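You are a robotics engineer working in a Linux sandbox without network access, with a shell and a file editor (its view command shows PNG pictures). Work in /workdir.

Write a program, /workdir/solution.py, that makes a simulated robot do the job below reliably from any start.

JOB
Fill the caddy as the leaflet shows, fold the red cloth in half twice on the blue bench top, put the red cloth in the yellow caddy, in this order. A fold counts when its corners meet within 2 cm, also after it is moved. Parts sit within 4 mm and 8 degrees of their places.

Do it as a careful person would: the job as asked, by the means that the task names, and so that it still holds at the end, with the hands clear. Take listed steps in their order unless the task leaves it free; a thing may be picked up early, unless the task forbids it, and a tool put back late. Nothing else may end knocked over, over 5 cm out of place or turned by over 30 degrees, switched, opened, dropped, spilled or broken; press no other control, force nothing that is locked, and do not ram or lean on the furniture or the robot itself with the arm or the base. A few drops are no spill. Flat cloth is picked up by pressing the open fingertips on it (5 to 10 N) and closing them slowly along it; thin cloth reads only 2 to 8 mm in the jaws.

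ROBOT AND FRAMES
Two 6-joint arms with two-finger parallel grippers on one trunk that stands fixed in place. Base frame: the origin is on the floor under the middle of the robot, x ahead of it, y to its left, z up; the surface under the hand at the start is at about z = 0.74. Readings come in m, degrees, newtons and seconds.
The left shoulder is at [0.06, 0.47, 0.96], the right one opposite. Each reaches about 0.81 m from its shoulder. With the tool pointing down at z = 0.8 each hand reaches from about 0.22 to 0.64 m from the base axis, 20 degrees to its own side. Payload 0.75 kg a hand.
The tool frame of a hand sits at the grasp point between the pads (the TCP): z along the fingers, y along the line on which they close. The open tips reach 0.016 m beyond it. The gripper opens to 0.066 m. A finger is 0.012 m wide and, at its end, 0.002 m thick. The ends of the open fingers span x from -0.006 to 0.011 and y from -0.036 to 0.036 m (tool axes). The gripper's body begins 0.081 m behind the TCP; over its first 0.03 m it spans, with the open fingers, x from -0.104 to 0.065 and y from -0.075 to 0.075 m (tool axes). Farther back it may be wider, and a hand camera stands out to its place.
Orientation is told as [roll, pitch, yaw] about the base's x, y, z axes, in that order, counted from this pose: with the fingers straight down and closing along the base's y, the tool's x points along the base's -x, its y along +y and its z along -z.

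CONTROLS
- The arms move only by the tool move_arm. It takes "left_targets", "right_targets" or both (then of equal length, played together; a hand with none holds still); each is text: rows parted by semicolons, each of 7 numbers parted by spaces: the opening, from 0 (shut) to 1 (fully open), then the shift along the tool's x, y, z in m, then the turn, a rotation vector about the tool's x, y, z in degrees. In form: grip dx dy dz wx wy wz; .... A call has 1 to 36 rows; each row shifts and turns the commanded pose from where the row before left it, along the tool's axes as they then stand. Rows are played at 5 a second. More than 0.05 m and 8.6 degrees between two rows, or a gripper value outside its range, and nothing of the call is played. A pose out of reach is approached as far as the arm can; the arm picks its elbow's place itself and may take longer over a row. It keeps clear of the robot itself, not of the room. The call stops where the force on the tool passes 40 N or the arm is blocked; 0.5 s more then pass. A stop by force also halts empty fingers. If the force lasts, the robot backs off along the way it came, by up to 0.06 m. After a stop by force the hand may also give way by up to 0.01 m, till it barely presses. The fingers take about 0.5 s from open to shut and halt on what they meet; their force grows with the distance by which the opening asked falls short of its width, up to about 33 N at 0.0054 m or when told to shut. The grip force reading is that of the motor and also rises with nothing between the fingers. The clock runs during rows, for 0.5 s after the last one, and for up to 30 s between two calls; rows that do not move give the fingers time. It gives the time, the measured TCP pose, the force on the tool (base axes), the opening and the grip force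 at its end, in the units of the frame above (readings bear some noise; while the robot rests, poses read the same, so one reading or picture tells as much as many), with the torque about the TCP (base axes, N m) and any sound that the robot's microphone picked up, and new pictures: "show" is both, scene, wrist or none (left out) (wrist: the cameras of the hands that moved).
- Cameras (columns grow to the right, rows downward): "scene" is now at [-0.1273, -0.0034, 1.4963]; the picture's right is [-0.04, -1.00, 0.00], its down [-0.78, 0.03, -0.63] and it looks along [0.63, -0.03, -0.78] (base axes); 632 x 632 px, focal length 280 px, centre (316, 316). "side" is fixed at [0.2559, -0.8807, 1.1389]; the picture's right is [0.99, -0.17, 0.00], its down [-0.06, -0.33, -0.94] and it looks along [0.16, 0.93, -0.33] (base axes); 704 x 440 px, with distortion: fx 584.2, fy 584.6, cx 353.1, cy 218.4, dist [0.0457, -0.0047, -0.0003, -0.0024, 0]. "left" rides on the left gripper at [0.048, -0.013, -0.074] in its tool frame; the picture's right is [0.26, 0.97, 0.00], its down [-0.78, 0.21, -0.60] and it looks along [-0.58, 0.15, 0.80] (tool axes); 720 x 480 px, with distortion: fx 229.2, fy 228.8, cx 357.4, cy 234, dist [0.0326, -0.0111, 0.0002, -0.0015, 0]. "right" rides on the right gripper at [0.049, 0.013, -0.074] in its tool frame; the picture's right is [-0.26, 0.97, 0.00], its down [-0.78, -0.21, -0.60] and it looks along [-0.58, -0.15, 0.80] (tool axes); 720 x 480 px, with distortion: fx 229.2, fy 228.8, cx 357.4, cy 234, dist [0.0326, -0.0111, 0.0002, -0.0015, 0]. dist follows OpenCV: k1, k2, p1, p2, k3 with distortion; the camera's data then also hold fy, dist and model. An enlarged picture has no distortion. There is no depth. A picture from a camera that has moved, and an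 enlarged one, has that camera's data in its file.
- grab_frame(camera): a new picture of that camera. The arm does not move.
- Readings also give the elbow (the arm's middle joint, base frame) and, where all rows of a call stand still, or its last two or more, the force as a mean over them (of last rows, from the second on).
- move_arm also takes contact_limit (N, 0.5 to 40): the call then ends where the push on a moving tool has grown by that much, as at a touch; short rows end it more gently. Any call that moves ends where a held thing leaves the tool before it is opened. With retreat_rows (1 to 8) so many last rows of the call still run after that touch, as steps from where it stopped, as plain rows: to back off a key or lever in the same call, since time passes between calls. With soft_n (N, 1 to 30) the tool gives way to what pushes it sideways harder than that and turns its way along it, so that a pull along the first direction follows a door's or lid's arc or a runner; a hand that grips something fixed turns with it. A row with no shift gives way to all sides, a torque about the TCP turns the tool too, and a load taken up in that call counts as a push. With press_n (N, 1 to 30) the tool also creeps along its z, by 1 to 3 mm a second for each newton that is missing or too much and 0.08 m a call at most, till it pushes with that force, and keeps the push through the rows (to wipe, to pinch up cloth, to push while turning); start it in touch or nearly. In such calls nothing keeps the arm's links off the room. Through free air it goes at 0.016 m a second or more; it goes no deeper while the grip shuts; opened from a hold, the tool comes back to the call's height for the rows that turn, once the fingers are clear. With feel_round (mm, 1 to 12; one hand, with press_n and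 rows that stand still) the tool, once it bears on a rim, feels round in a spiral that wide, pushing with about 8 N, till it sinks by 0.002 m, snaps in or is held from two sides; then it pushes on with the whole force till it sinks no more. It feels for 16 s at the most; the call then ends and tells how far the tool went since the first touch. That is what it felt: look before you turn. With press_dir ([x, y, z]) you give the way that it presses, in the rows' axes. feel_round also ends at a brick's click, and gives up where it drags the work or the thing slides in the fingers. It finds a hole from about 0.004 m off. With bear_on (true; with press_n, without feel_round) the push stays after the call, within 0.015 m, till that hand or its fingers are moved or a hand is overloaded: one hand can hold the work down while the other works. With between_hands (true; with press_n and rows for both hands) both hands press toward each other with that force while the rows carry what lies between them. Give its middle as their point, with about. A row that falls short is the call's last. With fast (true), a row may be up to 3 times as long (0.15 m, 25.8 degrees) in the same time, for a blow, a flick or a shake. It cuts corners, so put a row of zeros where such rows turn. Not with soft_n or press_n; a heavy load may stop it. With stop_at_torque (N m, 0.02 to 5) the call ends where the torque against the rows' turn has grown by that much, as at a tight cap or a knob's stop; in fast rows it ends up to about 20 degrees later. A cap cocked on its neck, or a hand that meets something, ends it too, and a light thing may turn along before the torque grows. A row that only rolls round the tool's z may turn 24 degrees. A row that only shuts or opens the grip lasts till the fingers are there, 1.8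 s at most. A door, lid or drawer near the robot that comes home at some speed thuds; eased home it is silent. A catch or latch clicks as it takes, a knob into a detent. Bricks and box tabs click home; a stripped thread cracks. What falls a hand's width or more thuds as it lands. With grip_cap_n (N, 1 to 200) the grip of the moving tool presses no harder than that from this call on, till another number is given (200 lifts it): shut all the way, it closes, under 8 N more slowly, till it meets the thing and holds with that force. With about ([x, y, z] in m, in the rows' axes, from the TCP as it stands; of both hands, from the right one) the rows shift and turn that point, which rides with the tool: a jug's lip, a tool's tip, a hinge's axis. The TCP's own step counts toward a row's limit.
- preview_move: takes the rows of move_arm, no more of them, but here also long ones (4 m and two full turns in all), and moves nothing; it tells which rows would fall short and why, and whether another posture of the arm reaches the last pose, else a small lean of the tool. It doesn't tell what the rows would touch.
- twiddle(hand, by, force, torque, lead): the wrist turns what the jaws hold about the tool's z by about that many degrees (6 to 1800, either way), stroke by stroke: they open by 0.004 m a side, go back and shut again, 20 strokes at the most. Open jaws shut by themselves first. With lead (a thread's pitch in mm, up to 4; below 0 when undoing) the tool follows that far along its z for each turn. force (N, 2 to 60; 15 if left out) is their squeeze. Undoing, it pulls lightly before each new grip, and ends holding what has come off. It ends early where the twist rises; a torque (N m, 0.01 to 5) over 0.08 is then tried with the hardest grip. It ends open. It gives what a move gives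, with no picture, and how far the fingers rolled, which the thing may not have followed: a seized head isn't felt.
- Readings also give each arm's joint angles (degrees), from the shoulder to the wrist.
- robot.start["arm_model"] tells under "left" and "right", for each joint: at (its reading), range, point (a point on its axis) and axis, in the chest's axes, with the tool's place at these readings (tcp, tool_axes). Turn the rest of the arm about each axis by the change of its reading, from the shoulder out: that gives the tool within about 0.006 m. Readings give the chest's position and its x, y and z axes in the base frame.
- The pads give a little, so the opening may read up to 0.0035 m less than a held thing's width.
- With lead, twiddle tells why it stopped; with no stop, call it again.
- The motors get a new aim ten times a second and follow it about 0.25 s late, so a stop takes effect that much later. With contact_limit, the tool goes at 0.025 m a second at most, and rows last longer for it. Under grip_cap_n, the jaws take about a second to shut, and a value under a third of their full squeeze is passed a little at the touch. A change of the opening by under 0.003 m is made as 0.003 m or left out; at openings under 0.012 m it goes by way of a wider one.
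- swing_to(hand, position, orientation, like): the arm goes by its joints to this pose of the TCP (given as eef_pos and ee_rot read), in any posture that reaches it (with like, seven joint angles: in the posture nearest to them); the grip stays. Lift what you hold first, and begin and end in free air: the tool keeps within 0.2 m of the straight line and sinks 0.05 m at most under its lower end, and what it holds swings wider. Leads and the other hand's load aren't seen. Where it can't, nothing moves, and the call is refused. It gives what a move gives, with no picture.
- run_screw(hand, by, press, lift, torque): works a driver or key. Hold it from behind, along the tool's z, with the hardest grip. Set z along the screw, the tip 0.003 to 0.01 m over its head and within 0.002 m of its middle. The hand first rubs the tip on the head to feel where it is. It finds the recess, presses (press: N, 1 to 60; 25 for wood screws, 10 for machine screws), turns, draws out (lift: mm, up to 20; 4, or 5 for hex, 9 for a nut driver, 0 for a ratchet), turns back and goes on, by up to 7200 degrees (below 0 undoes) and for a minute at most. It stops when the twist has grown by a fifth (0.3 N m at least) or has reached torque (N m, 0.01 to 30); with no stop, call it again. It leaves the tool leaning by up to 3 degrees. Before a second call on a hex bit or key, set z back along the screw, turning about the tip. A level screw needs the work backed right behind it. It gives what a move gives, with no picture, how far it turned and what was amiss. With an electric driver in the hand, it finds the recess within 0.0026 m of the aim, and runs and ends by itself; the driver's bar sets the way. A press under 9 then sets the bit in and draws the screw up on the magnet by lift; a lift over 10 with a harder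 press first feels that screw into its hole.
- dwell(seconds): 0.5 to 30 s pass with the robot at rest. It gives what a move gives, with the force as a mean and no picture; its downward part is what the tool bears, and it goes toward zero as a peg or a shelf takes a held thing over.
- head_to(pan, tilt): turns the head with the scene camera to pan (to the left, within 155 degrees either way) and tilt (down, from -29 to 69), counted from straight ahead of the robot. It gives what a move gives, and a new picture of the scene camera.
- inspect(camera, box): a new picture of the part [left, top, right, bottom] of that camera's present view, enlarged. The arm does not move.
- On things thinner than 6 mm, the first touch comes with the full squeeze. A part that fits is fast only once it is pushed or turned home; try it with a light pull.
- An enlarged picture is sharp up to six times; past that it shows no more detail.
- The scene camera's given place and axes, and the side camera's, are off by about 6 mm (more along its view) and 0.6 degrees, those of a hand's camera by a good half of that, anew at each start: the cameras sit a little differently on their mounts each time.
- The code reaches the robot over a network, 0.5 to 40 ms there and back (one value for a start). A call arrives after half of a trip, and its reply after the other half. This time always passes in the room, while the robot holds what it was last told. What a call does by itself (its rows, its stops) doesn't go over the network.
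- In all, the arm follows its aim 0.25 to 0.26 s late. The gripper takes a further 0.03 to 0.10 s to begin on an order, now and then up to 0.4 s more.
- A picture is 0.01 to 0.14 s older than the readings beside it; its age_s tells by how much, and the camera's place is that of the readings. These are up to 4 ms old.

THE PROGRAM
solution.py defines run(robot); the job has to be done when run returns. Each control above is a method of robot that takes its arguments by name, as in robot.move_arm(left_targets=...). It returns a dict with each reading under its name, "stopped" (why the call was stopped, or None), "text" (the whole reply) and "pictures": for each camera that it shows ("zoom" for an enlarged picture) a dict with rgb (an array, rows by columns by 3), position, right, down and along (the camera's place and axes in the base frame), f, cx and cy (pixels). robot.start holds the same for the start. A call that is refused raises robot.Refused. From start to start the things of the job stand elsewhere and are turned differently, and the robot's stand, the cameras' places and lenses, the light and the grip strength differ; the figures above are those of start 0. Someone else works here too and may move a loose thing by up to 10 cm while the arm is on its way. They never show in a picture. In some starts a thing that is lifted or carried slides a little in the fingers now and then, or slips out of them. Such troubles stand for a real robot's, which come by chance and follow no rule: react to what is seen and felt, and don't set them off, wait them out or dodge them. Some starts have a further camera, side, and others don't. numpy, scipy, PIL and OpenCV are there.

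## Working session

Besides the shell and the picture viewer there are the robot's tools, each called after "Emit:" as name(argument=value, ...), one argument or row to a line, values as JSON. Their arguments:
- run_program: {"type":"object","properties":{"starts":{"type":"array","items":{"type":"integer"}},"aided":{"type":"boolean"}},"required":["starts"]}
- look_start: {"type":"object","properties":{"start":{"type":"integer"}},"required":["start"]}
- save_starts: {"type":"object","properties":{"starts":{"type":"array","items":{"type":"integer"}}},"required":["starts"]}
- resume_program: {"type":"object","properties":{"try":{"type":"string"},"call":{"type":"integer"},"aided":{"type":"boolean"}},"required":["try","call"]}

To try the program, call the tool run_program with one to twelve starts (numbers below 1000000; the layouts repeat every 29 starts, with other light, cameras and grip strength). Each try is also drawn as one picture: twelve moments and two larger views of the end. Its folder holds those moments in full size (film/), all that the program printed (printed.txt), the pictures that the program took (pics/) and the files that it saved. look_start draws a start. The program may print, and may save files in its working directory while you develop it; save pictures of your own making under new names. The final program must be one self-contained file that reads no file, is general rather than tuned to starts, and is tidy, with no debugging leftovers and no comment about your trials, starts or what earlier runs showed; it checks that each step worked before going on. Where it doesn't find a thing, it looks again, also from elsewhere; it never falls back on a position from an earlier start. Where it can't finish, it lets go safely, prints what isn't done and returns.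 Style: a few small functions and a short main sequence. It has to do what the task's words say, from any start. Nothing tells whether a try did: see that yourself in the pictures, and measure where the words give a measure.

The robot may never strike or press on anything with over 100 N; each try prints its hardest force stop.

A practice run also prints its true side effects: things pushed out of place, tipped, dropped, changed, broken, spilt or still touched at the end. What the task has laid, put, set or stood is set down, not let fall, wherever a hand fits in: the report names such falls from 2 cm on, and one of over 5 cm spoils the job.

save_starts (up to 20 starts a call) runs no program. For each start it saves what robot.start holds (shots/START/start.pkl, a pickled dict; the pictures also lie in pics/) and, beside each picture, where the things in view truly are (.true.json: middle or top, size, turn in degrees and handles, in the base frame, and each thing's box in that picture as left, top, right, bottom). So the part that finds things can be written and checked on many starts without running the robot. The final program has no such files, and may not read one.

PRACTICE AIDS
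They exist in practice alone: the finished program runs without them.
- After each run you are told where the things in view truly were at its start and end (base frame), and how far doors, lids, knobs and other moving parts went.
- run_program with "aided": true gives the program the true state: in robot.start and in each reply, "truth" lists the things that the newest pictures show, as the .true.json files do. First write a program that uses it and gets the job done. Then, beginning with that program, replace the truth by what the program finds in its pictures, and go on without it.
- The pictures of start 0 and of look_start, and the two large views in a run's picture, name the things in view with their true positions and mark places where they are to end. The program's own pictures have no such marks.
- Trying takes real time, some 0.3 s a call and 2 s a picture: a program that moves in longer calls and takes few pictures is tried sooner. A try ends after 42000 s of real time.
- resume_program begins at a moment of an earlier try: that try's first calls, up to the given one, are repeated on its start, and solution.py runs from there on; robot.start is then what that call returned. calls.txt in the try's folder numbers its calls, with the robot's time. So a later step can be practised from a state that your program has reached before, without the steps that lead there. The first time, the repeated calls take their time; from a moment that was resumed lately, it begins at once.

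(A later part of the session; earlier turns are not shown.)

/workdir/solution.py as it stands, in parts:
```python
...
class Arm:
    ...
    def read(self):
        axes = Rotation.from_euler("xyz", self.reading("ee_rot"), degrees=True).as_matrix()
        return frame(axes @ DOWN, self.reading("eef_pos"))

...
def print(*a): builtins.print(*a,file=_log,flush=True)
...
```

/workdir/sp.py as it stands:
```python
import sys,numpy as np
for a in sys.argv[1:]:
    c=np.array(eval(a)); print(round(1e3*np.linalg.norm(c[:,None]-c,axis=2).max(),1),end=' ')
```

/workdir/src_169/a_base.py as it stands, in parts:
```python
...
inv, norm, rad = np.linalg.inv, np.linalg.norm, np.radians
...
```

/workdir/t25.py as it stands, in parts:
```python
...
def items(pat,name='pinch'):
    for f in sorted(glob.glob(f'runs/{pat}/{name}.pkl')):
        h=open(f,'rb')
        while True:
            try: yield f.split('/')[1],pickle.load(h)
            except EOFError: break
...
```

```bash
cd /workdir && python3 strip.py && grep -n "V\.get\|DEV\|truth\|TRUTH\|open(" solution.py; python3 -m pyflakes solution.py 2>&1 | head; grep -n "print(" solution.py; python3 - <<'E'
import ast,builtins,re
s=open('/workdir/solution.py').read(); t=ast.parse(s)
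defs=[n.name for n in ast.walk(t) if isinstance(n,(ast.FunctionDef,ast.ClassDef))]
print('unused',[d for d in defs if len(re.findall(r'\b'+d+r'\b',s))<2])
stored={n.id for n in ast.walk(t) if isinstance(n,ast.Name) and isinstance(n.ctx,ast.Store)}|set(defs)|{a.arg for n in ast.walk(t) if isinstance(n,ast.arguments) for a in n.args+n.kwonlyargs+[x for x in(n.vararg,n.kwarg) if x]}
loaded={n.id for n in ast.walk(t) if isinstance(n,ast.Name) and isinstance(n.ctx,ast.Load)}
print('undefined',loaded-stored-set(dir(builtins))); print('never read',stored-loaded-set(defs))
for f in ast.walk(t):
    if isinstance(f,ast.FunctionDef):
        st={n.id for n in ast.walk(f) if isinstance(n,ast.Name) and isinstance(n.ctx,ast.Store)}|{a.arg for a in f.args.args}; ld={n.id for n in ast.walk(f) if isinstance(n,ast.Name) and isinstance(n.ctx,ast.Load)}
        if st-ld-{'_','self'}: print(f.name,st-ld)
E
cp solution.py sol_171.py; cp -r src src_171; grep -v '#DEV' src/e_haul.py
```

```text
1979 lines; longest 136 ; leftovers []
python3.13: No module named pyflakes
1338:            print(f"{trouble}; trying again")
1440:            print(f"{trouble}; trying again")
1900:            print(f"{trouble}; trying again")
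1972:        print("The job is done.")
1978:        print(f"Stopped, because {trouble}. Not done: {', '.join(todo)}.")
unused ['run']
undefined {'re', 'collections', 'np', 'trouble', 'itertools', 'contextlib', 'cv2', 'Rotation'}
never read {'_'}
# ---------------------------------------------------------------- sliding the caddy

BERTHS = [on_bench(point) for point in ((0.385, -0.125), (0.37, -0.13), (0.35, -0.135))]   # the left hand reaches the bay there
PIVOT = frame(origin=(0.06, 0, 0))  # the filled caddy turns most readily about this point
WALL_GRIPS = np.array([             # in the caddy's frame; none leans over the parts
    tip_pose((x, y, 0.013 + 0.008 * np.sin(tilt)), yaw, tilt)
    for xs, ys, yaws, tilts in [([-0.128], (-0.08, 0, 0.06), (90, -90), (0, 15, 30)),
                                ((-0.085, -0.04), (-0.122, 0.122), [0], (0, 15, 30)),
                                ([-0.04], (-0.122, 0.122), [180], [0]), ([-0.08], (-0.122, 0.122), [180], (0, 15))]
    for x, y, yaw, tilt in itertools.product(xs, ys, rad(yaws), rad(tilts))])


def find_clutter(cell):
    """Points of the bench that something other than the filled caddy covers."""
    view = overview(cell)
    covered = np.float32(colours(view) != "bench")
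    own = [caddy_corners(cell.caddy, 0.008), *(corners_round(part, seat(cell.caddy, part), 0.005) for part in PARTS)]
    for points in own:
        view.blank(covered, points)
    points = np.array(list(itertools.product(np.arange(0.18, 0.76, 0.01), np.arange(-0.8, 0.3, 0.01), [BENCH])))
    return points[sample(cv2.blur(covered, (5, 5)), view.pixel(points)[None])[0] > 0.6]


def swept(route, clutter):
    """How many points of the clutter the caddy meets in these poses."""
    return (np.abs(apply_each(inv(route), clutter[None])[0, ..., :2]) < 0.145).all(-1).any(0).sum()


def routes(start, goal):
    """Ways for the caddy, as poses a short step apart: its pivot goes by a third place, and it turns on the way."""
    (first, last), yaw = ((pose @ PIVOT)[:2, 3] for pose in (start, goal)), heading(start[:, 0])
    spin = heading((inv(start) @ goal)[:, 0])
    right, left = sorted((first[1], last[1]))
    places = [first, last, *itertools.product((0.38, 0.42, 0.46, 0.5), (right - 0.04, (right + left) / 2, left + 0.1))]
    spins = [spin] if abs(spin) < rad(140) else [spin, spin - 2 * np.pi * np.sign(spin)]
    for spin, via, share in itertools.product(spins, places, (0, 0.5, 1)):
        stops, steps = np.array([[*first, yaw], [*via, yaw + spin * share], [*last, yaw + spin]]), []
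        for a, b in itertools.pairwise(stops):
            steps += list(np.linspace(a, b, int(np.ceil(norm((b - a) / [0.02, 0.02, rad(7)]))), endpoint=False))
        yield np.array([on_bench(step, step[2]) @ inv(PIVOT) for step in steps + [stops[-1]]])


def grip_costs(arm, route):
    """For each step of a route and each wall grip: how hard it wrings the fingers; inf where the arm can't follow."""
    hands = route[:, None] @ WALL_GRIPS
    points, wrists = hands[..., :3, 3], hands[..., :3, 3] - WRIST * hands[..., :3, 2]
    stretch, outward = norm(wrists - arm.shoulder, axis=-1), unit((wrists - arm.shoulder)[..., :2])
    lean, spin = ((hands[..., :2, 2] * outward).sum(-1), np.cross(hands[..., :3, 1], UP)[..., :2])
    fine = ((0.22 + 0.5 * lean < stretch) & (stretch < 0.575) & ((spin * outward).sum(-1) > np.cos(rad(150)))
            & (np.minimum(points, (points + wrists) / 2)[..., 0] > 0.29))
    weights = apply_each(route, np.array([[[0.04, 0, 0]]]))[0, :, 0]
    shifts, turns = np.diff(weights, axis=0), np.diff(np.unwrap([heading(pose[:, 0]) for pose in route]))
    lengths = np.hypot(norm(shifts, axis=1), 0.1 * turns)[:, None]
    torques = 0.1 ** 2 * turns[:, None] + np.cross(weights[1:, None] - points[1:], shifts[:, None])[..., 2]
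    return np.where(fine[1:] & fine[:-1], lengths * (1 + np.abs(lean[1:]) + (torques / lengths / 0.08) ** 4), np.inf)


def plan_haul(cell, route, clutter):
    """The cost of a route with its best grips, the first of these with its arm, and the part of the route that it serves."""
    grips = list(itertools.product((cell.right, cell.left), WALL_GRIPS))
    totals, lasts = np.zeros(len(grips)), np.zeros(len(grips), int)
    for costs in np.c_[grip_costs(cell.right, route), 1.5 * grip_costs(cell.left, route)][::-1]:
        change = totals > totals.min() + 0.5
        totals, lasts = costs + np.where(change, totals.min() + 0.5, totals), np.where(change, 1, lasts + 1)
    return totals.min() + 0.05 * swept(route, clutter), *grips[totals.argmin()], route[:lasts[totals.argmin()] + 1]


def haul(cell, goals, within):
    """Slide the caddy by its wall to the clearest of some poses, till its corners are about that near their places."""
    clutter = find_clutter(cell)
    goal = min(goals, key=lambda goal: swept(goal[None], clutter))
    for slack in np.linspace(0, 0.014, 8):
        if norm(gap(cell.caddy, goal) * np.repeat([1, 0.11], 3)) < within + slack:
            return
        cost, arm, grip, route = min((plan_haul(cell, route, clutter) for route in routes(cell.caddy, goal)),
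                                     key=lambda plan: plan[0])
        if cost == np.inf:
            break
        try:
            slide_by_wall(arm, route @ grip)
            leave_wall(arm)
        except Trouble as trouble:
            print(f"{trouble}; trying again")
            leave_wall(arm)
            recalibrate(arm)
    raise Trouble("the caddy doesn't slide to its place")


def slide_by_wall(arm, hands):
    """Pinch the caddy's wall with the first of these poses and go slowly through the others, bearing some weight.
    The caddy lags in its turn, which wrings the fingers apart; the hand makes up for that at the end."""
    arm.swing(arm.raised(hands[0], 0.16))
    arm.jaws(0.3)
    arm.doubt[[12, 13], [12, 13]] += 0.003 ** 2
    arm.sight(fit_caddy, 40, 0.012)
    arm.move(arm.raised(hands[0], 0.04))
    arm.settle(arm.raised(hands[0], 0.025), 0.003)
    arm.move(hands[0], step=0.008)
    arm.jaws(0.22, 0.16, 0.1, 0, 0, grip_cap_n=200)
    wall = arm.reading("finger_gap")
    if not 0.002 < wall < 0.009:
        raise Trouble("the fingers missed the caddy's wall")
    arm.move(*(shifted(blend(a, b, share), UP * 0.004) for a, b in itertools.pairwise(hands) for share in (1 / 3, 2 / 3, 1)))
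    lag = np.sign(gap(arm.hand(), hands[-1])[5]) * min((arm.reading("finger_gap") - wall) / 0.014, rad(15))
    if abs(lag) > rad(3):
        arm.move(*(arm.eased(leaned(shifted(hands[-1], UP * 0.004), UP * lag * share)) for share in np.linspace(0.2, 1, 5)))


def leave_wall(arm):
    """Let go of the caddy, and see where it is now."""
    arm.jaws(0.2, 0.3)
    arm.move(arm.raised(arm.hand(), 0.04), arm.raised(arm.hand(), 0.15), step=0.02)
    survey(arm.cell)
```

Emit:
run_program(
  starts=[500,501,502,503,504,505,506,507,508,509,510,511],
)

```text
start 500: the program ran to its end; ended at 637 s after 546 calls; force stops 0; side effects: none; picture: runs/171_start500/film.png
truly, at the start (base frame, m): red capped bottle middle [0.364, -0.163, 0.782], turned 6.0 degrees; green capped bottle middle [0.26, -0.416, 0.782], turned 12.0 degrees; blue capped bottle middle [0.33, -0.567, 0.782], turned -50.0 degrees; purple capped bottle middle [0.254, -0.258, 0.782], turned 51.0 degrees; small spirit bottle middle [0.254, -0.187, 0.785], turned 55.0 degrees; thermometer case middle [0.611, -0.166, 0.807], turned -106.0 degrees; black labelling marker middle [0.625, -0.12, 0.807], turned -106.0 degrees; red cloth middle [0.384, 0.06, 0.741], its own corners [[0.226, 0.256, 0.741], [0.234, -0.127, 0.742], [0.533, -0.13, 0.741], [0.525, 0.252, 0.741]], 100% lying open; blue bench top top [0.56, -0.045, 0.74], turned -90.0 degrees; yellow caddy top [0.455, -0.322, 0.745], turned -90.0 degrees; yellow caddy middle [0.455, -0.35, 0.757], turned -90.0 degrees; pen stand middle [0.618, -0.143, 0.755], turned -106.0 degrees
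truly, at the end (base frame, m): red capped bottle middle [0.356, -0.455, 0.787], turned -45.0 degrees; green capped bottle middle [0.403, -0.454, 0.787], turned 0.0 degrees; blue capped bottle middle [0.45, -0.454, 0.787], turned -30.0 degrees; purple capped bottle middle [0.498, -0.454, 0.787], turned 2.0 degrees; small spirit bottle middle [0.534, -0.453, 0.789], turned -45.0 degrees; thermometer case middle [0.564, -0.436, 0.807], turned -147.0 degrees; black labelling marker middle [0.565, -0.471, 0.807], turned -100.0 degrees; red cloth middle [0.46, -0.325, 0.756], its own corners [[0.535, -0.241, 0.751], [0.529, -0.246, 0.746], [0.537, -0.244, 0.747], [0.532, -0.247, 0.75]], 25% lying open; blue bench top top [0.56, -0.045, 0.74], turned -90.0 degrees; yellow caddy top [0.455, -0.326, 0.745], turned -90.0 degrees; yellow caddy middle [0.455, -0.354, 0.757], turned -90.0 degrees
The job is done.

start 501: the program ran to its end; ended at 789 s after 649 calls; force stops 0; side effects: none; picture: runs/171_start501/film.png
truly, at the start (base frame, m): red capped bottle middle [0.301, -0.214, 0.782], turned -134.0 degrees; green capped bottle middle [0.348, 0.022, 0.782], turned -23.0 degrees; blue capped bottle middle [0.331, -0.366, 0.782], turned 43.0 degrees; purple capped bottle middle [0.292, -0.295, 0.782], turned -166.0 degrees; small spirit bottle middle [0.321, -0.09, 0.785], turned 96.0 degrees; thermometer case middle [0.649, 0.074, 0.807], turned -92.0 degrees; black labelling marker middle [0.65, 0.122, 0.807], turned -92.0 degrees; red cloth middle [0.459, 0.298, 0.741], its own corners [[0.291, 0.485, 0.741], [0.32, 0.103, 0.742], [0.618, 0.117, 0.741], [0.589, 0.498, 0.741]], 100% lying open; blue bench top top [0.61, 0.155,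 0.74], turned -90.0 degrees; yellow caddy top [0.575, -0.189, 0.745], turned -130.0 degrees; yellow caddy middle [0.557, -0.21, 0.757], turned -130.0 degrees; pen stand middle [0.65, 0.098, 0.755], turned -92.0 degrees
truly, at the end (base frame, m): red capped bottle middle [0.439, -0.234, 0.787], turned -130.0 degrees; green capped bottle middle [0.479, -0.256, 0.787], turned -44.0 degrees; blue capped bottle middle [0.52, -0.282, 0.787], turned 41.0 degrees; purple capped bottle middle [0.561, -0.306, 0.787], turned -166.0 degrees; small spirit bottle middle [0.593, -0.326, 0.789], turned 94.0 degrees; thermometer case middle [0.627, -0.326, 0.807], turned -110.0 degrees; black labelling marker middle [0.609, -0.356, 0.807], turned -155.0 degrees; red cloth middle [0.596, -0.173, 0.756], its own corners [[0.703, -0.137, 0.752], [0.696, -0.139, 0.746], [0.704, -0.142, 0.748], [0.698, -0.141, 0.75]], 25% lying open; blue bench top top [0.61, 0.155, 0.74], turned -90.0 degrees; yellow caddy top [0.591, -0.175, 0.745], turned -122.0 degrees; blue cool pack middle [0.36, -0.855, 0.748], turned -6.0 degrees
The job is done.

start 502: the program ran to its end; ended at 786 s after 650 calls; force stops 0; side effects: none; picture: runs/171_start502/film.png
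truly, at the start (base frame, m): red capped bottle middle [0.308, -0.341, 0.782], turned 22.0 degrees; green capped bottle middle [0.327, -0.115, 0.782], turned 60.0 degrees; blue capped bottle middle [0.295, -0.469, 0.782], turned -121.0 degrees; purple capped bottle middle [0.396, -0.117, 0.782], turned -16.0 degrees; small spirit bottle middle [0.231, -0.137, 0.785], turned 102.0 degrees; thermometer case middle [0.635, -0.163, 0.807], turned -106.0 degrees; black labelling marker middle [0.648, -0.117, 0.807], turned -106.0 degrees; red cloth middle [0.41, 0.104, 0.741], its own corners [[0.246, 0.295, 0.741], [0.266, -0.088, 0.742], [0.565, -0.081, 0.741], [0.545, 0.301, 0.741]], 100% lying open; blue bench top top [0.56, 0.005, 0.74], turned -90.0 degrees; yellow caddy top [0.524, -0.359, 0.745], turned 179.0 degrees; yellow caddy middle [0.496, -0.358, 0.757], turned 179.0 degrees; pen stand middle [0.642, -0.14, 0.755], turned -106.0 degrees; leaflet middle [0.767, 0.151, 0.873], turned -87.0 degrees
truly, at the end (base frame, m): red capped bottle middle [0.414, -0.25, 0.787], turned 2.0 degrees; green capped bottle middle [0.411, -0.296, 0.787], turned 29.0 degrees; blue capped bottle middle [0.406, -0.344, 0.787], turned -97.0 degrees; purple capped bottle middle [0.402, -0.39, 0.787], turned -46.0 degrees; small spirit bottle middle [0.399, -0.428, 0.789], turned 87.0 degrees; thermometer case middle [0.413, -0.459, 0.807], turned -106.0 degrees; black labelling marker middle [0.379, -0.456, 0.807], turned -148.0 degrees; red cloth middle [0.535, -0.361, 0.751], its own corners [[0.598, -0.444, 0.752], [0.601, -0.447, 0.746], [0.606, -0.457, 0.747], [0.603, -0.448, 0.75]], 28% lying open; blue bench top top [0.56, 0.005, 0.74], turned -90.0 degrees; yellow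 caddy top [0.533, -0.36, 0.745], turned 175.0 degrees
The job is done.

start 503: the program ran to its end; ended at 814 s after 678 calls; force stops 0; side effects: none; picture: runs/171_start503/film.png
truly, at the start (base frame, m): red capped bottle middle [0.289, -0.432, 0.782], turned -123.0 degrees; green capped bottle middle [0.248, -0.049, 0.782], turned 91.0 degrees; blue capped bottle middle [0.25, -0.113, 0.782], turned 57.0 degrees; purple capped bottle middle [0.268, -0.302, 0.782], turned 114.0 degrees; small spirit bottle middle [0.303, -0.028, 0.785], turned 63.0 degrees; thermometer case middle [0.599, -0.004, 0.807], turned -94.0 degrees; black labelling marker middle [0.602, 0.044, 0.807], turned -94.0 degrees; red cloth middle [0.41, 0.204, 0.741], its own corners [[0.246, 0.395, 0.741], [0.266, 0.012, 0.742], [0.565, 0.019, 0.741], [0.545, 0.401, 0.741]], 100% lying open; blue bench top top [0.56, 0.105, 0.74], turned -90.0 degrees; yellow caddy top [0.455, -0.172, 0.745], turned -90.0 degrees; yellow caddy middle [0.455, -0.2, 0.757], turned -90.0 degrees; pen stand middle [0.601, 0.02, 0.755], turned -94.0 degrees
truly, at the end (base frame, m): red capped bottle middle [0.378, -0.294, 0.787], turned -101.0 degrees; green capped bottle middle [0.424, -0.286, 0.787], turned 64.0 degrees; blue capped bottle middle [0.47, -0.278, 0.787], turned 8.0 degrees; purple capped bottle middle [0.517, -0.271, 0.787], turned 94.0 degrees; small spirit bottle middle [0.555, -0.265, 0.789], turned -27.0 degrees; thermometer case middle [0.581, -0.242, 0.807], turned -160.0 degrees; black labelling marker middle [0.587, -0.277, 0.808], turned -115.0 degrees; red cloth middle [0.457, -0.159, 0.754], its own corners [[0.52, -0.069, 0.751], [0.521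, -0.069, 0.746], [0.522, -0.068, 0.748], [0.515, -0.078, 0.75]], 25% lying open; blue bench top top [0.56, 0.105, 0.74], turned -90.0 degrees; yellow caddy top [0.455, -0.151, 0.745], turned -81.0 degrees; blue cool pack middle [0.31, -0.905, 0.748], turned -6.0 degrees
The job is done.

start 504: the program ran to its end; ended at 787 s after 641 calls; force stops 0; side effects: none; picture: runs/171_start504/film.png
truly, at the start (base frame, m): red capped bottle middle [0.441, -0.057, 0.782], turned 107.0 degrees; green capped bottle middle [0.527, -0.088, 0.782], turned 82.0 degrees; blue capped bottle middle [0.258, -0.264, 0.782], turned -56.0 degrees; purple capped bottle middle [0.278, -0.095, 0.782], turned -170.0 degrees; small spirit bottle middle [0.366, -0.072, 0.785], turned -2.0 degrees; thermometer case middle [0.599, -0.009, 0.807], turned -98.0 degrees; black labelling marker middle [0.605, 0.039, 0.807], turned -98.0 degrees; red cloth middle [0.384, 0.208, 0.741], its own corners [[0.218, 0.397, 0.741], [0.242, 0.015, 0.742], [0.54, 0.025, 0.741], [0.517, 0.406, 0.741]], 100% lying open; blue bench top top [0.56, 0.105, 0.74], turned -90.0 degrees; yellow caddy top [0.48, -0.325, 0.745], turned 110.0 degrees; yellow caddy middle [0.471, -0.299, 0.757], turned 110.0 degrees; pen stand middle [0.602, 0.015, 0.755], turned -98.0 degrees
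truly, at the end (base frame, m): red capped bottle middle [0.539, -0.172, 0.787], turned 140.0 degrees; green capped bottle middle [0.495, -0.187, 0.787], turned 120.0 degrees; blue capped bottle middle [0.45, -0.202, 0.787], turned -17.0 degrees; purple capped bottle middle [0.406, -0.215, 0.787], turned 167.0 degrees; small spirit bottle middle [0.37, -0.226, 0.789], turned -15.0 degrees; thermometer case middle [0.347, -0.252, 0.807], turned -60.0 degrees; black labelling marker middle [0.337, -0.218, 0.807], turned -129.0 degrees; red cloth middle [0.476, -0.327, 0.752], its own corners [[0.436, -0.43, 0.751], [0.437, -0.428, 0.746], [0.43, -0.43, 0.747], [0.434, -0.423, 0.749]], 26% lying open; blue bench top top [0.56, 0.105, 0.74], turned -90.0 degrees; yellow caddy top [0.484, -0.324, 0.745], turned 108.0 degrees; blue cool pack middle [0.31, -0.905, 0.748], turned -6.0 degrees
The job is done.

start 505: the program ran to its end; ended at 657 s after 570 calls; force stops 0; side effects: none; picture: runs/171_start505/film.png
truly, at the start (base frame, m): red capped bottle middle [0.269, -0.446, 0.782], turned -63.0 degrees; green capped bottle middle [0.274, -0.356, 0.782], turned -107.0 degrees; blue capped bottle middle [0.263, -0.554, 0.782], turned -49.0 degrees; purple capped bottle middle [0.42, -0.227, 0.782], turned 9.0 degrees; small spirit bottle middle [0.35, -0.222, 0.785], turned 122.0 degrees; thermometer case middle [0.643, -0.229, 0.807], turned -94.0 degrees; black labelling marker middle [0.646, -0.182, 0.807], turned -94.0 degrees; red cloth middle [0.415, 0.072, 0.741], its own corners [[0.259, 0.269, 0.741], [0.263, -0.113, 0.742], [0.562, -0.119, 0.741], [0.558, 0.263, 0.741]], 100% lying open; blue bench top top [0.56, -0.095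, 0.74], turned -90.0 degrees; yellow caddy top [0.467, -0.477, 0.745], turned 75.0 degrees; yellow caddy middle [0.474, -0.45, 0.757], turned 75.0 degrees; leaflet middle [0.682, 0.088, 0.873], turned -89.0 degrees; pen stand middle [0.645, -0.205, 0.755], turned -94.0 degrees
truly, at the end (base frame, m): red capped bottle middle [0.604, -0.41, 0.787], turned -16.0 degrees; green capped bottle middle [0.56, -0.392, 0.787], turned -92.0 degrees; blue capped bottle middle [0.516, -0.375, 0.787], turned 26.0 degrees; purple capped bottle middle [0.472, -0.358, 0.787], turned -6.0 degrees; small spirit bottle middle [0.438, -0.346, 0.789], turned 95.0 degrees; thermometer case middle [0.403, -0.351, 0.807], turned -99.0 degrees; black labelling marker middle [0.415, -0.318, 0.808], turned -108.0 degrees; red cloth middle [0.474, -0.489, 0.752], its own corners [[0.371, -0.539, 0.751], [0.375, -0.532, 0.746], [0.37, -0.533, 0.748], [0.375, -0.534, 0.749]], 26% lying open; blue bench top top [0.56, -0.095, 0.74], turned -90.0 degrees; yellow caddy top [0.466, -0.493, 0.745], turned 69.0 degrees; yellow caddy middle [0.476, -0.467, 0.757], turned 69.0 degrees
The job is done.

start 506: the program ran to its end; ended at 848 s after 707 calls; force stops 0; side effects: none; picture: runs/171_start506/film.png
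truly, at the start (base frame, m): red capped bottle middle [0.283, -0.189, 0.782], turned -89.0 degrees; green capped bottle middle [0.312, -0.008, 0.782], turned -150.0 degrees; blue capped bottle middle [0.361, -0.354, 0.782], turned -113.0 degrees; purple capped bottle middle [0.32, -0.129, 0.782], turned 176.0 degrees; small spirit bottle middle [0.489, 0.019, 0.785], turned 104.0 degrees; thermometer case middle [0.65, 0.046, 0.807], turned -92.0 degrees; black labelling marker middle [0.651, 0.094, 0.807], turned -92.0 degrees; red cloth middle [0.447, 0.284, 0.741], its own corners [[0.285, 0.476, 0.741], [0.302, 0.094, 0.742], [0.6, 0.098, 0.741], [0.583, 0.479, 0.741]], 100% lying open; blue bench top top [0.61, 0.155, 0.74], turned -90.0 degrees; yellow caddy top [0.505, -0.122, 0.745], turned -90.0 degrees; yellow caddy middle [0.505, -0.15, 0.757], turned -90.0 degrees
truly, at the end (base frame, m): red capped bottle middle [0.408, -0.249, 0.787], turned -102.0 degrees; green capped bottle middle [0.455, -0.248, 0.787], turned -178.0 degrees; blue capped bottle middle [0.502, -0.247, 0.787], turned -88.0 degrees; purple capped bottle middle [0.548, -0.244, 0.787], turned 150.0 degrees; small spirit bottle middle [0.586, -0.243, 0.789], turned 86.0 degrees; thermometer case middle [0.615, -0.224, 0.807], turned -167.0 degrees; black labelling marker middle [0.616, -0.259, 0.808], turned -144.0 degrees; red cloth middle [0.499, -0.128, 0.751], its own corners [[0.572, -0.048, 0.752], [0.573, -0.042, 0.746], [0.583, -0.044, 0.747], [0.569, -0.052, 0.75]], 27% lying open; blue bench top top [0.61, 0.155, 0.74], turned -90.0 degrees; yellow caddy top [0.502, -0.118, 0.745], turned -88.0 degrees; blue cool pack middle [0.36, -0.855, 0.748], turned -6.0 degrees
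stopped in row 6 (right hand): the held thing left the tool; the commanded pose is now the measured one; trying again
The job is done.

start 507: the program ran to its end; ended at 845 s after 720 calls; force stops 0; side effects: none; picture: runs/171_start507/film.png
truly, at the start (base frame, m): red capped bottle middle [0.285, -0.339, 0.782], turned -99.0 degrees; green capped bottle middle [0.22, -0.378, 0.782], turned 176.0 degrees; blue capped bottle middle [0.285, -0.238, 0.782], turned -159.0 degrees; purple capped bottle middle [0.408, -0.484, 0.782], turned 85.0 degrees; small spirit bottle middle [0.252, -0.16, 0.785], turned 67.0 degrees; thermometer case middle [0.606, -0.09, 0.807], turned -92.0 degrees; black labelling marker middle [0.608, -0.042, 0.807], turned -92.0 degrees; red cloth middle [0.387, 0.146, 0.741], its own corners [[0.242, 0.352, 0.741], [0.225, -0.03, 0.742], [0.523, -0.053, 0.741], [0.54, 0.328, 0.741]], 100% lying open; blue bench top top [0.56, 0.005, 0.74], turned -90.0 degrees; yellow caddy top [0.455, -0.272, 0.745], turned -90.0 degrees; yellow caddy middle [0.455, -0.3, 0.757], turned -90.0 degrees; pen stand middle [0.607, -0.066, 0.755], turned -92.0 degrees
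truly, at the end (base frame, m): red capped bottle middle [0.363, -0.397, 0.787], turned -120.0 degrees; green capped bottle middle [0.41, -0.395, 0.787], turned 158.0 degrees; blue capped bottle middle [0.458, -0.393, 0.787], turned 171.0 degrees; purple capped bottle middle [0.505, -0.391, 0.787], turned 97.0 degrees; small spirit bottle middle [0.541, -0.389, 0.789], turned -33.0 degrees; thermometer case middle [0.571, -0.371, 0.807], turned -131.0 degrees; black labelling marker middle [0.572, -0.406, 0.808], turned -77.0 degrees; red cloth middle [0.462, -0.274, 0.757], its own corners [[0.537, -0.188, 0.751], [0.526, -0.189, 0.746], [0.54, -0.191, 0.748], [0.533, -0.193, 0.75]], 24% lying open; blue bench top top [0.56, 0.005, 0.74], turned -90.0 degrees; yellow caddy top [0.457, -0.265, 0.745], turned -88.0 degrees
The job is done.

start 508: the program ran to its end; ended at 691 s after 599 calls; force stops 1, the hardest at 40 N; side effects: none; picture: runs/171_start508/film.png
truly, at the start (base frame, m): red capped bottle middle [0.269, -0.39, 0.782], turned 78.0 degrees; green capped bottle middle [0.504, -0.156, 0.782], turned 27.0 degrees; blue capped bottle middle [0.258, -0.124, 0.782], turned -127.0 degrees; purple capped bottle middle [0.266, -0.27, 0.782], turned -100.0 degrees; small spirit bottle middle [0.333, -0.142, 0.785], turned -177.0 degrees; thermometer case middle [0.601, -0.099, 0.807], turned -97.0 degrees; black labelling marker middle [0.606, -0.051, 0.807], turned -97.0 degrees; red cloth middle [0.405, 0.165, 0.741], its own corners [[0.226, 0.342, 0.741], [0.277, -0.037, 0.742], [0.574, -0.007, 0.741], [0.524, 0.372, 0.741]], 100% lying open; blue bench top top [0.56, 0.005, 0.74], turned -90.0 degrees; yellow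 caddy top [0.47, -0.416, 0.745], turned 52.0 degrees; yellow caddy middle [0.487, -0.394, 0.757], turned 52.0 degrees; pen stand middle [0.603, -0.075, 0.755], turned -97.0 degrees
truly, at the end (base frame, m): red capped bottle middle [0.627, -0.372, 0.787], turned 86.0 degrees; green capped bottle middle [0.59, -0.344, 0.787], turned 18.0 degrees; blue capped bottle middle [0.554, -0.313, 0.787], turned -160.0 degrees; purple capped bottle middle [0.517, -0.283, 0.787], turned -126.0 degrees; small spirit bottle middle [0.489, -0.26, 0.789], turned 159.0 degrees; thermometer case middle [0.454, -0.255, 0.807], turned -95.0 degrees; black labelling marker middle [0.476, -0.228, 0.808], turned -111.0 degrees; red cloth middle [0.477, -0.414, 0.753], its own corners [[0.363, -0.424, 0.751], [0.371, -0.426, 0.746], [0.364, -0.42, 0.748], [0.37, -0.423, 0.749]], 26% lying open; blue bench top top [0.56, 0.005, 0.74], turned -90.0 degrees; yellow caddy top [0.47, -0.41, 0.745], turned 51.0 degrees
stopped in row 8 (right hand): the force on the tool passed its limit at 40 N (the readings are from after the stop); the commanded pose is now the measured one; trying again
The job is done.

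start 509: the program ran to its end; ended at 683 s after 577 calls; force stops 0; side effects: none; picture: runs/171_start509/film.png
truly, at the start (base frame, m): red capped bottle middle [0.245, -0.377, 0.782], turned -179.0 degrees; green capped bottle middle [0.29, -0.186, 0.782], turned -55.0 degrees; blue capped bottle middle [0.268, -0.467, 0.782], turned 67.0 degrees; purple capped bottle middle [0.285, -0.256, 0.782], turned -70.0 degrees; small spirit bottle middle [0.296, -0.33, 0.785], turned 51.0 degrees; thermometer case middle [0.594, -0.124, 0.807], turned -88.0 degrees; black labelling marker middle [0.593, -0.076, 0.807], turned -88.0 degrees; red cloth middle [0.383, 0.118, 0.741], its own corners [[0.239, 0.324, 0.741], [0.221, -0.058, 0.742], [0.518, -0.081, 0.741], [0.537, 0.3, 0.741]], 100% lying open; blue bench top top [0.56, 0.005, 0.74], turned -90.0 degrees; yellow caddy top [0.521, -0.32, 0.745], turned -121.0 degrees; pen stand middle [0.593, -0.1, 0.755], turned -88.0 degrees; yellow caddy middle [0.507, -0.344, 0.757], turned -121.0 degrees; leaflet middle [0.765, 0.106, 0.873], turned -94.0 degrees
truly, at the end (base frame, m): red capped bottle middle [0.373, -0.381, 0.787], turned 164.0 degrees; green capped bottle middle [0.414, -0.405, 0.787], turned -79.0 degrees; blue capped bottle middle [0.455, -0.429, 0.787], turned 71.0 degrees; purple capped bottle middle [0.496, -0.451, 0.787], turned -116.0 degrees; small spirit bottle middle [0.528, -0.469, 0.789], turned 52.0 degrees; thermometer case middle [0.563, -0.469, 0.807], turned -159.0 degrees; black labelling marker middle [0.546, -0.5, 0.808], turned -130.0 degrees; red cloth middle [0.518, -0.321, 0.751], its own corners [[0.622, -0.295, 0.752], [0.623, -0.296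, 0.746], [0.634, -0.293, 0.748], [0.625, -0.295, 0.75]], 28% lying open; blue bench top top [0.56, 0.005, 0.74], turned -90.0 degrees; yellow caddy top [0.523, -0.319, 0.745], turned -120.0 degrees
The job is done.

start 510: the program ran to its end; ended at 833 s after 697 calls; force stops 0; side effects: none; picture: runs/171_start510/film.png
truly, at the start (base frame, m): red capped bottle middle [0.284, -0.278, 0.782], turned 172.0 degrees; green capped bottle middle [0.231, 0.011, 0.782], turned -156.0 degrees; blue capped bottle middle [0.329, -0.41, 0.782], turned 44.0 degrees; purple capped bottle middle [0.265, -0.171, 0.782], turned 130.0 degrees; small spirit bottle middle [0.48, -0.023, 0.785], turned 166.0 degrees; thermometer case middle [0.608, 0.017, 0.807], turned -90.0 degrees; black labelling marker middle [0.608, 0.065, 0.807], turned -90.0 degrees; red cloth middle [0.415, 0.232, 0.741], its own corners [[0.245, 0.417, 0.741], [0.277, 0.036, 0.742], [0.576, 0.052, 0.741], [0.544, 0.433, 0.741]], 100% lying open; blue bench top top [0.56, 0.105, 0.74], turned -90.0 degrees; yellow caddy top [0.455, -0.172, 0.745], turned -90.0 degrees; yellow caddy middle [0.455, -0.2, 0.757], turned -90.0 degrees; pen stand middle [0.608, 0.041, 0.755], turned -90.0 degrees
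truly, at the end (base frame, m): red capped bottle middle [0.369, -0.31, 0.787], turned 167.0 degrees; green capped bottle middle [0.416, -0.307, 0.787], turned 157.0 degrees; blue capped bottle middle [0.463, -0.303, 0.787], turned 58.0 degrees; purple capped bottle middle [0.51, -0.302, 0.787], turned 103.0 degrees; small spirit bottle middle [0.548, -0.299, 0.789], turned 174.0 degrees; thermometer case middle [0.576, -0.28, 0.807], turned -134.0 degrees; black labelling marker middle [0.579, -0.313, 0.808], turned -124.0 degrees; red cloth middle [0.454, -0.184, 0.75], its own corners [[0.53, -0.102, 0.751], [0.53, -0.098, 0.746], [0.539, -0.101, 0.747], [0.524, -0.106, 0.749]], 27% lying open; blue bench top top [0.56, 0.105, 0.74], turned -90.0 degrees; yellow caddy top [0.461, -0.175, 0.745], turned -87.0 degrees; blue cool pack middle [0.31, -0.905, 0.748], turned -6.0 degrees
The job is done.

start 511: the program ran to its end; ended at 817 s after 671 calls; force stops 0; side effects: none; picture: runs/171_start511/film.png
truly, at the start (base frame, m): red capped bottle middle [0.262, -0.442, 0.782], turned -156.0 degrees; green capped bottle middle [0.267, -0.274, 0.782], turned 77.0 degrees; blue capped bottle middle [0.276, -0.057, 0.782], turned 17.0 degrees; purple capped bottle middle [0.418, -0.019, 0.782], turned -122.0 degrees; small spirit bottle middle [0.265, -0.355, 0.785], turned -49.0 degrees; thermometer case middle [0.607, 0.036, 0.807], turned -89.0 degrees; black labelling marker middle [0.605, 0.084, 0.807], turned -89.0 degrees; red cloth middle [0.407, 0.264, 0.741], its own corners [[0.26, 0.468, 0.741], [0.247, 0.086, 0.742], [0.545, 0.067, 0.741], [0.558, 0.448, 0.741]], 100% lying open; blue bench top top [0.56, 0.105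, 0.74], turned -90.0 degrees; yellow caddy top [0.531, -0.277, 0.745], turned 139.0 degrees; yellow caddy middle [0.51, -0.259, 0.757], turned 139.0 degrees
truly, at the end (base frame, m): red capped bottle middle [0.515, -0.126, 0.787], turned -152.0 degrees; green capped bottle middle [0.483, -0.161, 0.787], turned 44.0 degrees; blue capped bottle middle [0.451, -0.195, 0.787], turned -23.0 degrees; purple capped bottle middle [0.418, -0.229, 0.787], turned -142.0 degrees; small spirit bottle middle [0.392, -0.256, 0.789], turned -54.0 degrees; thermometer case middle [0.384, -0.29, 0.807], turned -128.0 degrees; black labelling marker middle [0.359, -0.267, 0.808], turned -145.0 degrees; red cloth middle [0.538, -0.275, 0.753], its own corners [[0.535, -0.385, 0.752], [0.546, -0.382, 0.746], [0.537, -0.392, 0.747], [0.538, -0.385, 0.75]], 27% lying open; blue bench top top [0.56, 0.105, 0.74], turned -90.0 degrees; yellow caddy top [0.54, -0.286, 0.745], turned 137.0 degrees; blue cool pack middle [0.31, -0.905, 0.748], turned -6.0 degrees
The job is done.
```

```bash
cd /workdir && python3 sp.py '[[0.535, -0.241, 0.751], [0.529, -0.246, 0.746], [0.537, -0.244, 0.747], [0.532, -0.247, 0.75]]' '[[0.703, -0.137, 0.752], [0.696, -0.139, 0.746], [0.704, -0.142, 0.748], [0.698, -0.141, 0.75]]' '[[0.598, -0.444, 0.752], [0.601, -0.447, 0.746], [0.606, -0.457, 0.747], [0.603, -0.448, 0.75]]' '[[0.52, -0.069, 0.751], [0.521, -0.069, 0.746], [0.522, -0.068, 0.748], [0.515, -0.078, 0.75]]' '[[0.436, -0.43, 0.751], [0.437, -0.428, 0.746], [0.43, -0.43, 0.747], [0.434, -0.423, 0.749]]' '[[0.371, -0.539, 0.751], [0.375, -0.532, 0.746], [0.37, -0.533, 0.748], [0.375, -0.534, 0.749]]' '[[0.572, -0.048, 0.752], [0.573, -0.042, 0.746], [0.583, -0.044, 0.747], [0.569, -0.052, 0.75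]]' '[[0.537, -0.188, 0.751], [0.526, -0.189, 0.746], [0.54, -0.191, 0.748], [0.533, -0.193, 0.75]]' '[[0.363, -0.424, 0.751], [0.371, -0.426, 0.746], [0.364, -0.42, 0.748], [0.37, -0.423, 0.749]]' '[[0.622, -0.295, 0.752], [0.623, -0.296, 0.746], [0.634, -0.293, 0.748], [0.625, -0.295, 0.75]]' '[[0.53, -0.102, 0.751], [0.53, -0.098, 0.746], [0.539, -0.101, 0.747], [0.524, -0.106, 0.749]]' '[[0.535, -0.385, 0.752], [0.546, -0.382, 0.746], [0.537, -0.392, 0.747], [0.538, -0.385, 0.75]]'
python3 - <<'E'
import numpy as np
H=np.array([(0.1,-0.099),(0.1,-0.052),(0.1,-0.005),(0.1,0.042),(0.1,0.079),(0.0825,0.109),(0.1175,0.109)])+(0.028,0)
D={500:([356,-455,403,-454,450,-454,498,-454,534,-453,564,-436,565,-471],455,-326,-90),
501:([439,-234,479,-256,520,-282,561,-306,593,-326,627,-326,609,-356],591,-175,-122),
502:([414,-250,411,-296,406,-344,402,-390,399,-428,413,-459,379,-456],533,-360,175),
503:([378,-294,424,-286,470,-278,517,-271,555,-265,581,-242,587,-277],455,-151,-81),
504:([539,-172,495,-187,450,-202,406,-215,370,-226,347,-252,337,-218],484,-324,108),
505:([604,-410,560,-392,516,-375,472,-358,438,-346,403,-351,415,-318],466,-493,69),
506:([408,-249,455,-248,502,-247,548,-244,586,-243,615,-224,616,-259],502,-118,-88),
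507:([363,-397,410,-395,458,-393,505,-391,541,-389,571,-371,572,-406],457,-265,-88),
508:([627,-372,590,-344,554,-313,517,-283,489,-260,454,-255,476,-228],470,-410,51),
509:([373,-381,414,-405,455,-429,496,-451,528,-469,563,-469,546,-500],523,-319,-120),
510:([369,-310,416,-307,463,-303,510,-302,548,-299,576,-280,579,-313],461,-175,-87),
511:([515,-126,483,-161,451,-195,418,-229,392,-256,384,-290,359,-267],540,-286,137)}
for k,(p,x,y,a) in D.items():
    a=np.radians(a); R=np.array([[np.cos(a),-np.sin(a)],[np.sin(a),np.cos(a)]])
    print(k,np.linalg.norm(H@R.T*1e3+(x,y)-np.reshape(p,(7,2)),axis=1).max().round(1),end='; ')
E
echo; grep -n -i "stopp\|force\|left the" runs/171_start508/calls.txt | cut -c1-200 | head; grep -n -i "left the" runs/171_start506/calls.txt | cut -c1-200; head -c 600 runs/171_start508/calls.txt
```

```text
9.3 9.4 16.1 12.4 8.3 9.5 16.4 14.3 9.6 12.8 15.9 13.5 500 1.1; 501 2.9; 502 1.4; 503 2.0; 504 2.1; 505 1.4; 506 1.0; 507 1.6; 508 1.4; 509 1.7; 510 2.2; 511 1.2; 
1 2.7 s swing_to
2 4.6 s swing_to
3 5.7 s head_to
4 5.8 s inspect
5 8.6 s move_arm
6 11.3 s swing_to
7 11.3 s grab_frame
8 11.4 s inspect
9 13.4 s swing_to
10 13.4 s inspect
11 15.7 s swing_to
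12 15.7 s inspect
13 18.0 s swing_to
14 18.0 s inspect
15 21.5 s swing_to
16 22.2 s move_arm
17 23.8 s swing_to
18 23.9 s grab_frame
19 24.0 s inspect
20 25.8 s swing_to
21 25.8 s inspect
22 27.6 s swing_to
23 27.6 s inspect
24 30.0 s swing_to
25 30.0 s inspect
26 32.6 s swing_to
27 32.6 s inspect
28 33.0 s inspect
29 36.1 s swing_to
30 37.1 s move_arm
31 37.1 s inspect
32 38.4 s move_arm
33 39.1 s move_
```

View /workdir/runs/171_start508/film.png

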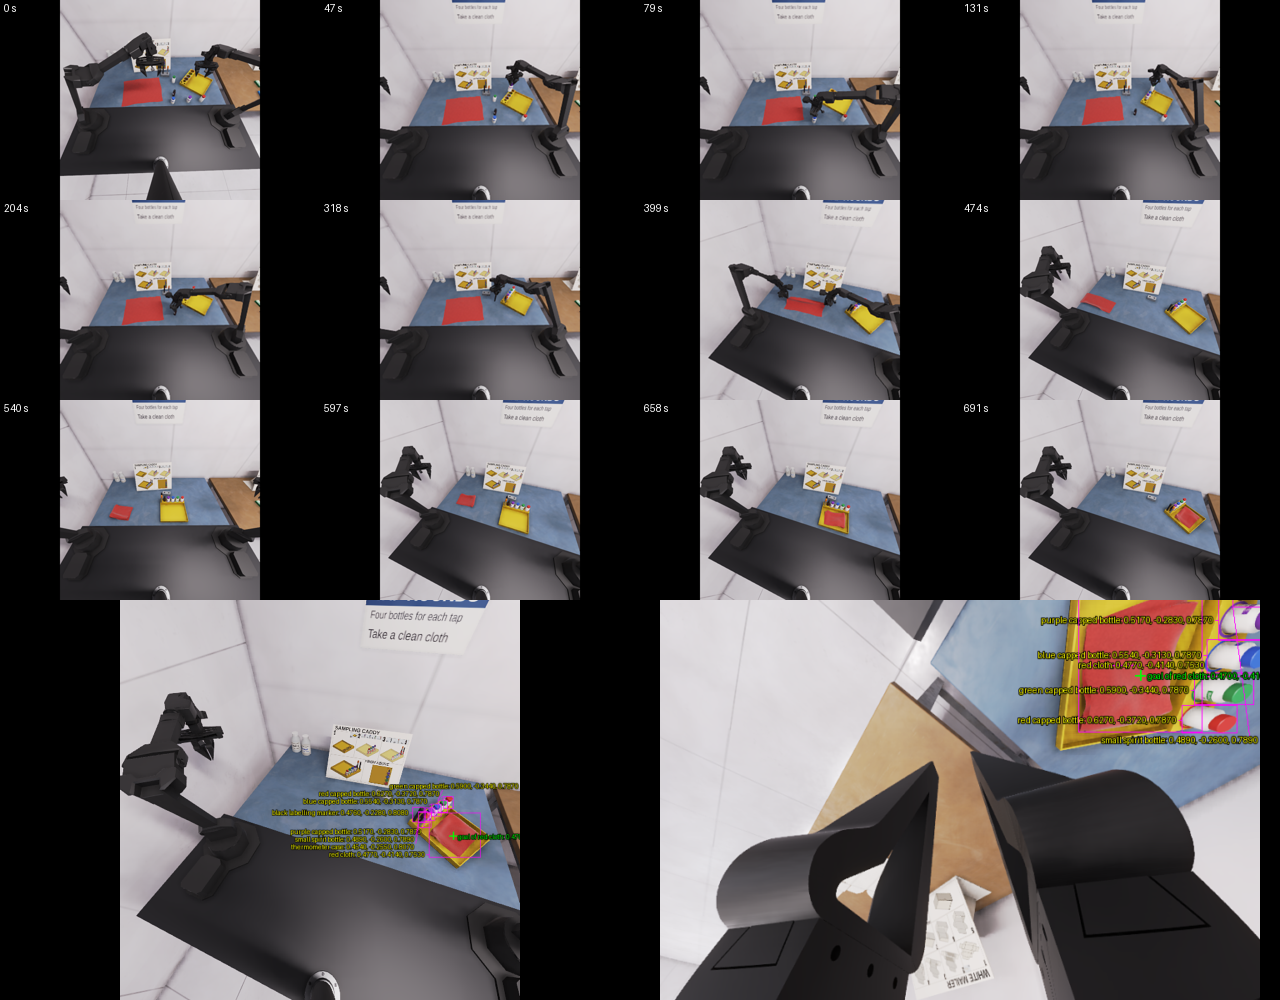

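```bash
cd /workdir && grep -vE "^[0-9]+ [0-9.]+ s [a-z_]+$" runs/171_start508/calls.txt runs/171_start506/calls.txt | head; for s in 506 508; do echo $s; awk '{c=substr($4,1,1); if(c=="s") printf " %s:", $1; printf "%s", c}' runs/171_start$s/calls.txt; echo; done; cat mont.py
```

```text
506
 1:s 2:shim 6:sgi 9:si 11:si 13:si 15:sm 17:sgi 20:si 22:si 24:si 26:sii 29:smimmmmmmimimimmmmmmmmmmmmmmmmmmmm 63:siiii 68:smimmmmmmimimimmmmmmmmmmmmmm 96:siiii 101:smimmmmmmimimimmmmmmmmmmmmmmmmmm 133:siiii 138:smimmmmmmimimimmmmmmmmmmmmmmmmmmmmmmmmmmmmmmmmmm 186:siiii 191:smimmmmmmmm 202:sii 205:smimmmmmmimimimmmmmmmmmmmmmmmmmmmmmm 241:siiii 246:smimmmmmmimimmmmmmmmmmmmmmmmmm 276:sii 279:smimmmmmmimimimmmmmmmmmmmmmmmmm 310:siiii 315:smimmmmmmimimmmmmmmmmmmmm 340:sii 343:smimmmmmmimimimmmmmm 363:siiihihi 371:smgmmmmmm 380:shi 383:smg 386:smg 389:smmimmmmmmmmmmmmmmmmmmmmmimmmmmmmmm 424:s 425:shihigi 432:smmmmmmmmmmmmmmmmmmm 452:shi 455:smgmmmmmmmmmmmmmmmmmmmmmmmm 482:shi 485:smgmmmmmmm 495:shi 498:smmimm 504:smmimmmmmmimmimimimimimm 528:shihi 533:smgmmmmmmmmm 545:shi 548:smgmmmmmmm 558:shim 562:sgi 565:si 567:si 569:si 571:shi 574:smgmmmmmmmmmm 587:shigi 592:smmmmmmmmmmmmmmmmmmm 612:shi 615:smgmmmmmmmmmmmm 630:shi 633:smmimmmmmmhimmmmmmmm 653:shihi 658:smgmmmmmmm 668:shi 671:smgmmmmmmmmm 683:shi 686:smgmmmmmmm 696:shiiiiiiiihi
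508
 1:s 2:shim 6:sgi 9:si 11:si 13:si 15:sm 17:sgi 20:si 22:si 24:si 26:sii 29:smimmmmmmimimimmmmmmmmmmmmmmmmmmmmmmmm 67:siiii 72:smimmmmmmimimimmmmmmmmmmmmmmmmmmm 105:siiii 110:smimmmmmmmmimimimmmmmmmmmmmmmmmm 142:siiii 147:smimmmmm 155:sii 158:smimmmmmmimimimmmmmmmmmmmmmmm 187:siiii 192:smimmmmmmimimimmmmmmmmmmmmmmmmmmmmmm 228:siiii 233:smimmmmmmimimimmmmmmmmmmmmmmmmmmm 266:siiii 271:smimmmmmmimimmmmmmmmmmmmm 296:sii 299:smimmmmmmimimimmmmmmmmmmmmmmmmmm 331:siiihihi 339:smgmmmmmm 348:shi 351:smg 354:smg 357:smmimmmmmmmmmmmmmmmmmimmmmmmmmm 388:s 389:shihigi 396:smmmmmmmmmmmmmm 411:shi 414:smgmmmmmmmmmm 427:shi 430:smgmmmmmm 439:shi 442:smmimm 448:smmimmmmmmmimmimimimimimm 473:shihi 478:smgmmmmmmmm 489:shim 493:sgi 496:si 498:si 500:si 502:shi 505:smgmmmmmmm 515:shigi 520:smmmmmmmmmmmmmmm 536:shi 539:smgmmmmmm 548:shi 551:smmimmmmmmhimmmmmmmmm 572:shihi 577:smgmmmmmmmm 588:shiiiiiiiihi
# mont.py RUNDIR from to [cols] : montage of the zoom pictures
import sys,glob,cv2,numpy as np,os
d,a,b=sys.argv[1],int(sys.argv[2]),int(sys.argv[3]); cols=int(sys.argv[4]) if len(sys.argv)>4 else 4
fs=[f for f in sorted(glob.glob(f'runs/{d}/pics/*.png')) if a<=int(os.path.basename(f).split('_')[0])<=b and 'scene' not in f]
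W=1600//cols; ims=[]
for f in fs:
    im=cv2.imread(f); s=W/max(im.shape[:2]); im=cv2.resize(im,None,fx=s,fy=s,interpolation=cv2.INTER_AREA)
    o=np.zeros((W,W,3),np.uint8); o[:im.shape[0],:im.shape[1]]=im[:W,:W]; cv2.putText(o,os.path.basename(f)[:-4],(4,18),0,.6,(0,255,0),2); ims.append(o)
while len(ims)%cols: ims.append(np.zeros((W,W,3),np.uint8))
cv2.imwrite(sys.argv[5] if len(sys.argv)>5 else 'mont.png',np.vstack([np.hstack(ims[i:i+cols]) for i in range(0,len(ims),cols)]))
```

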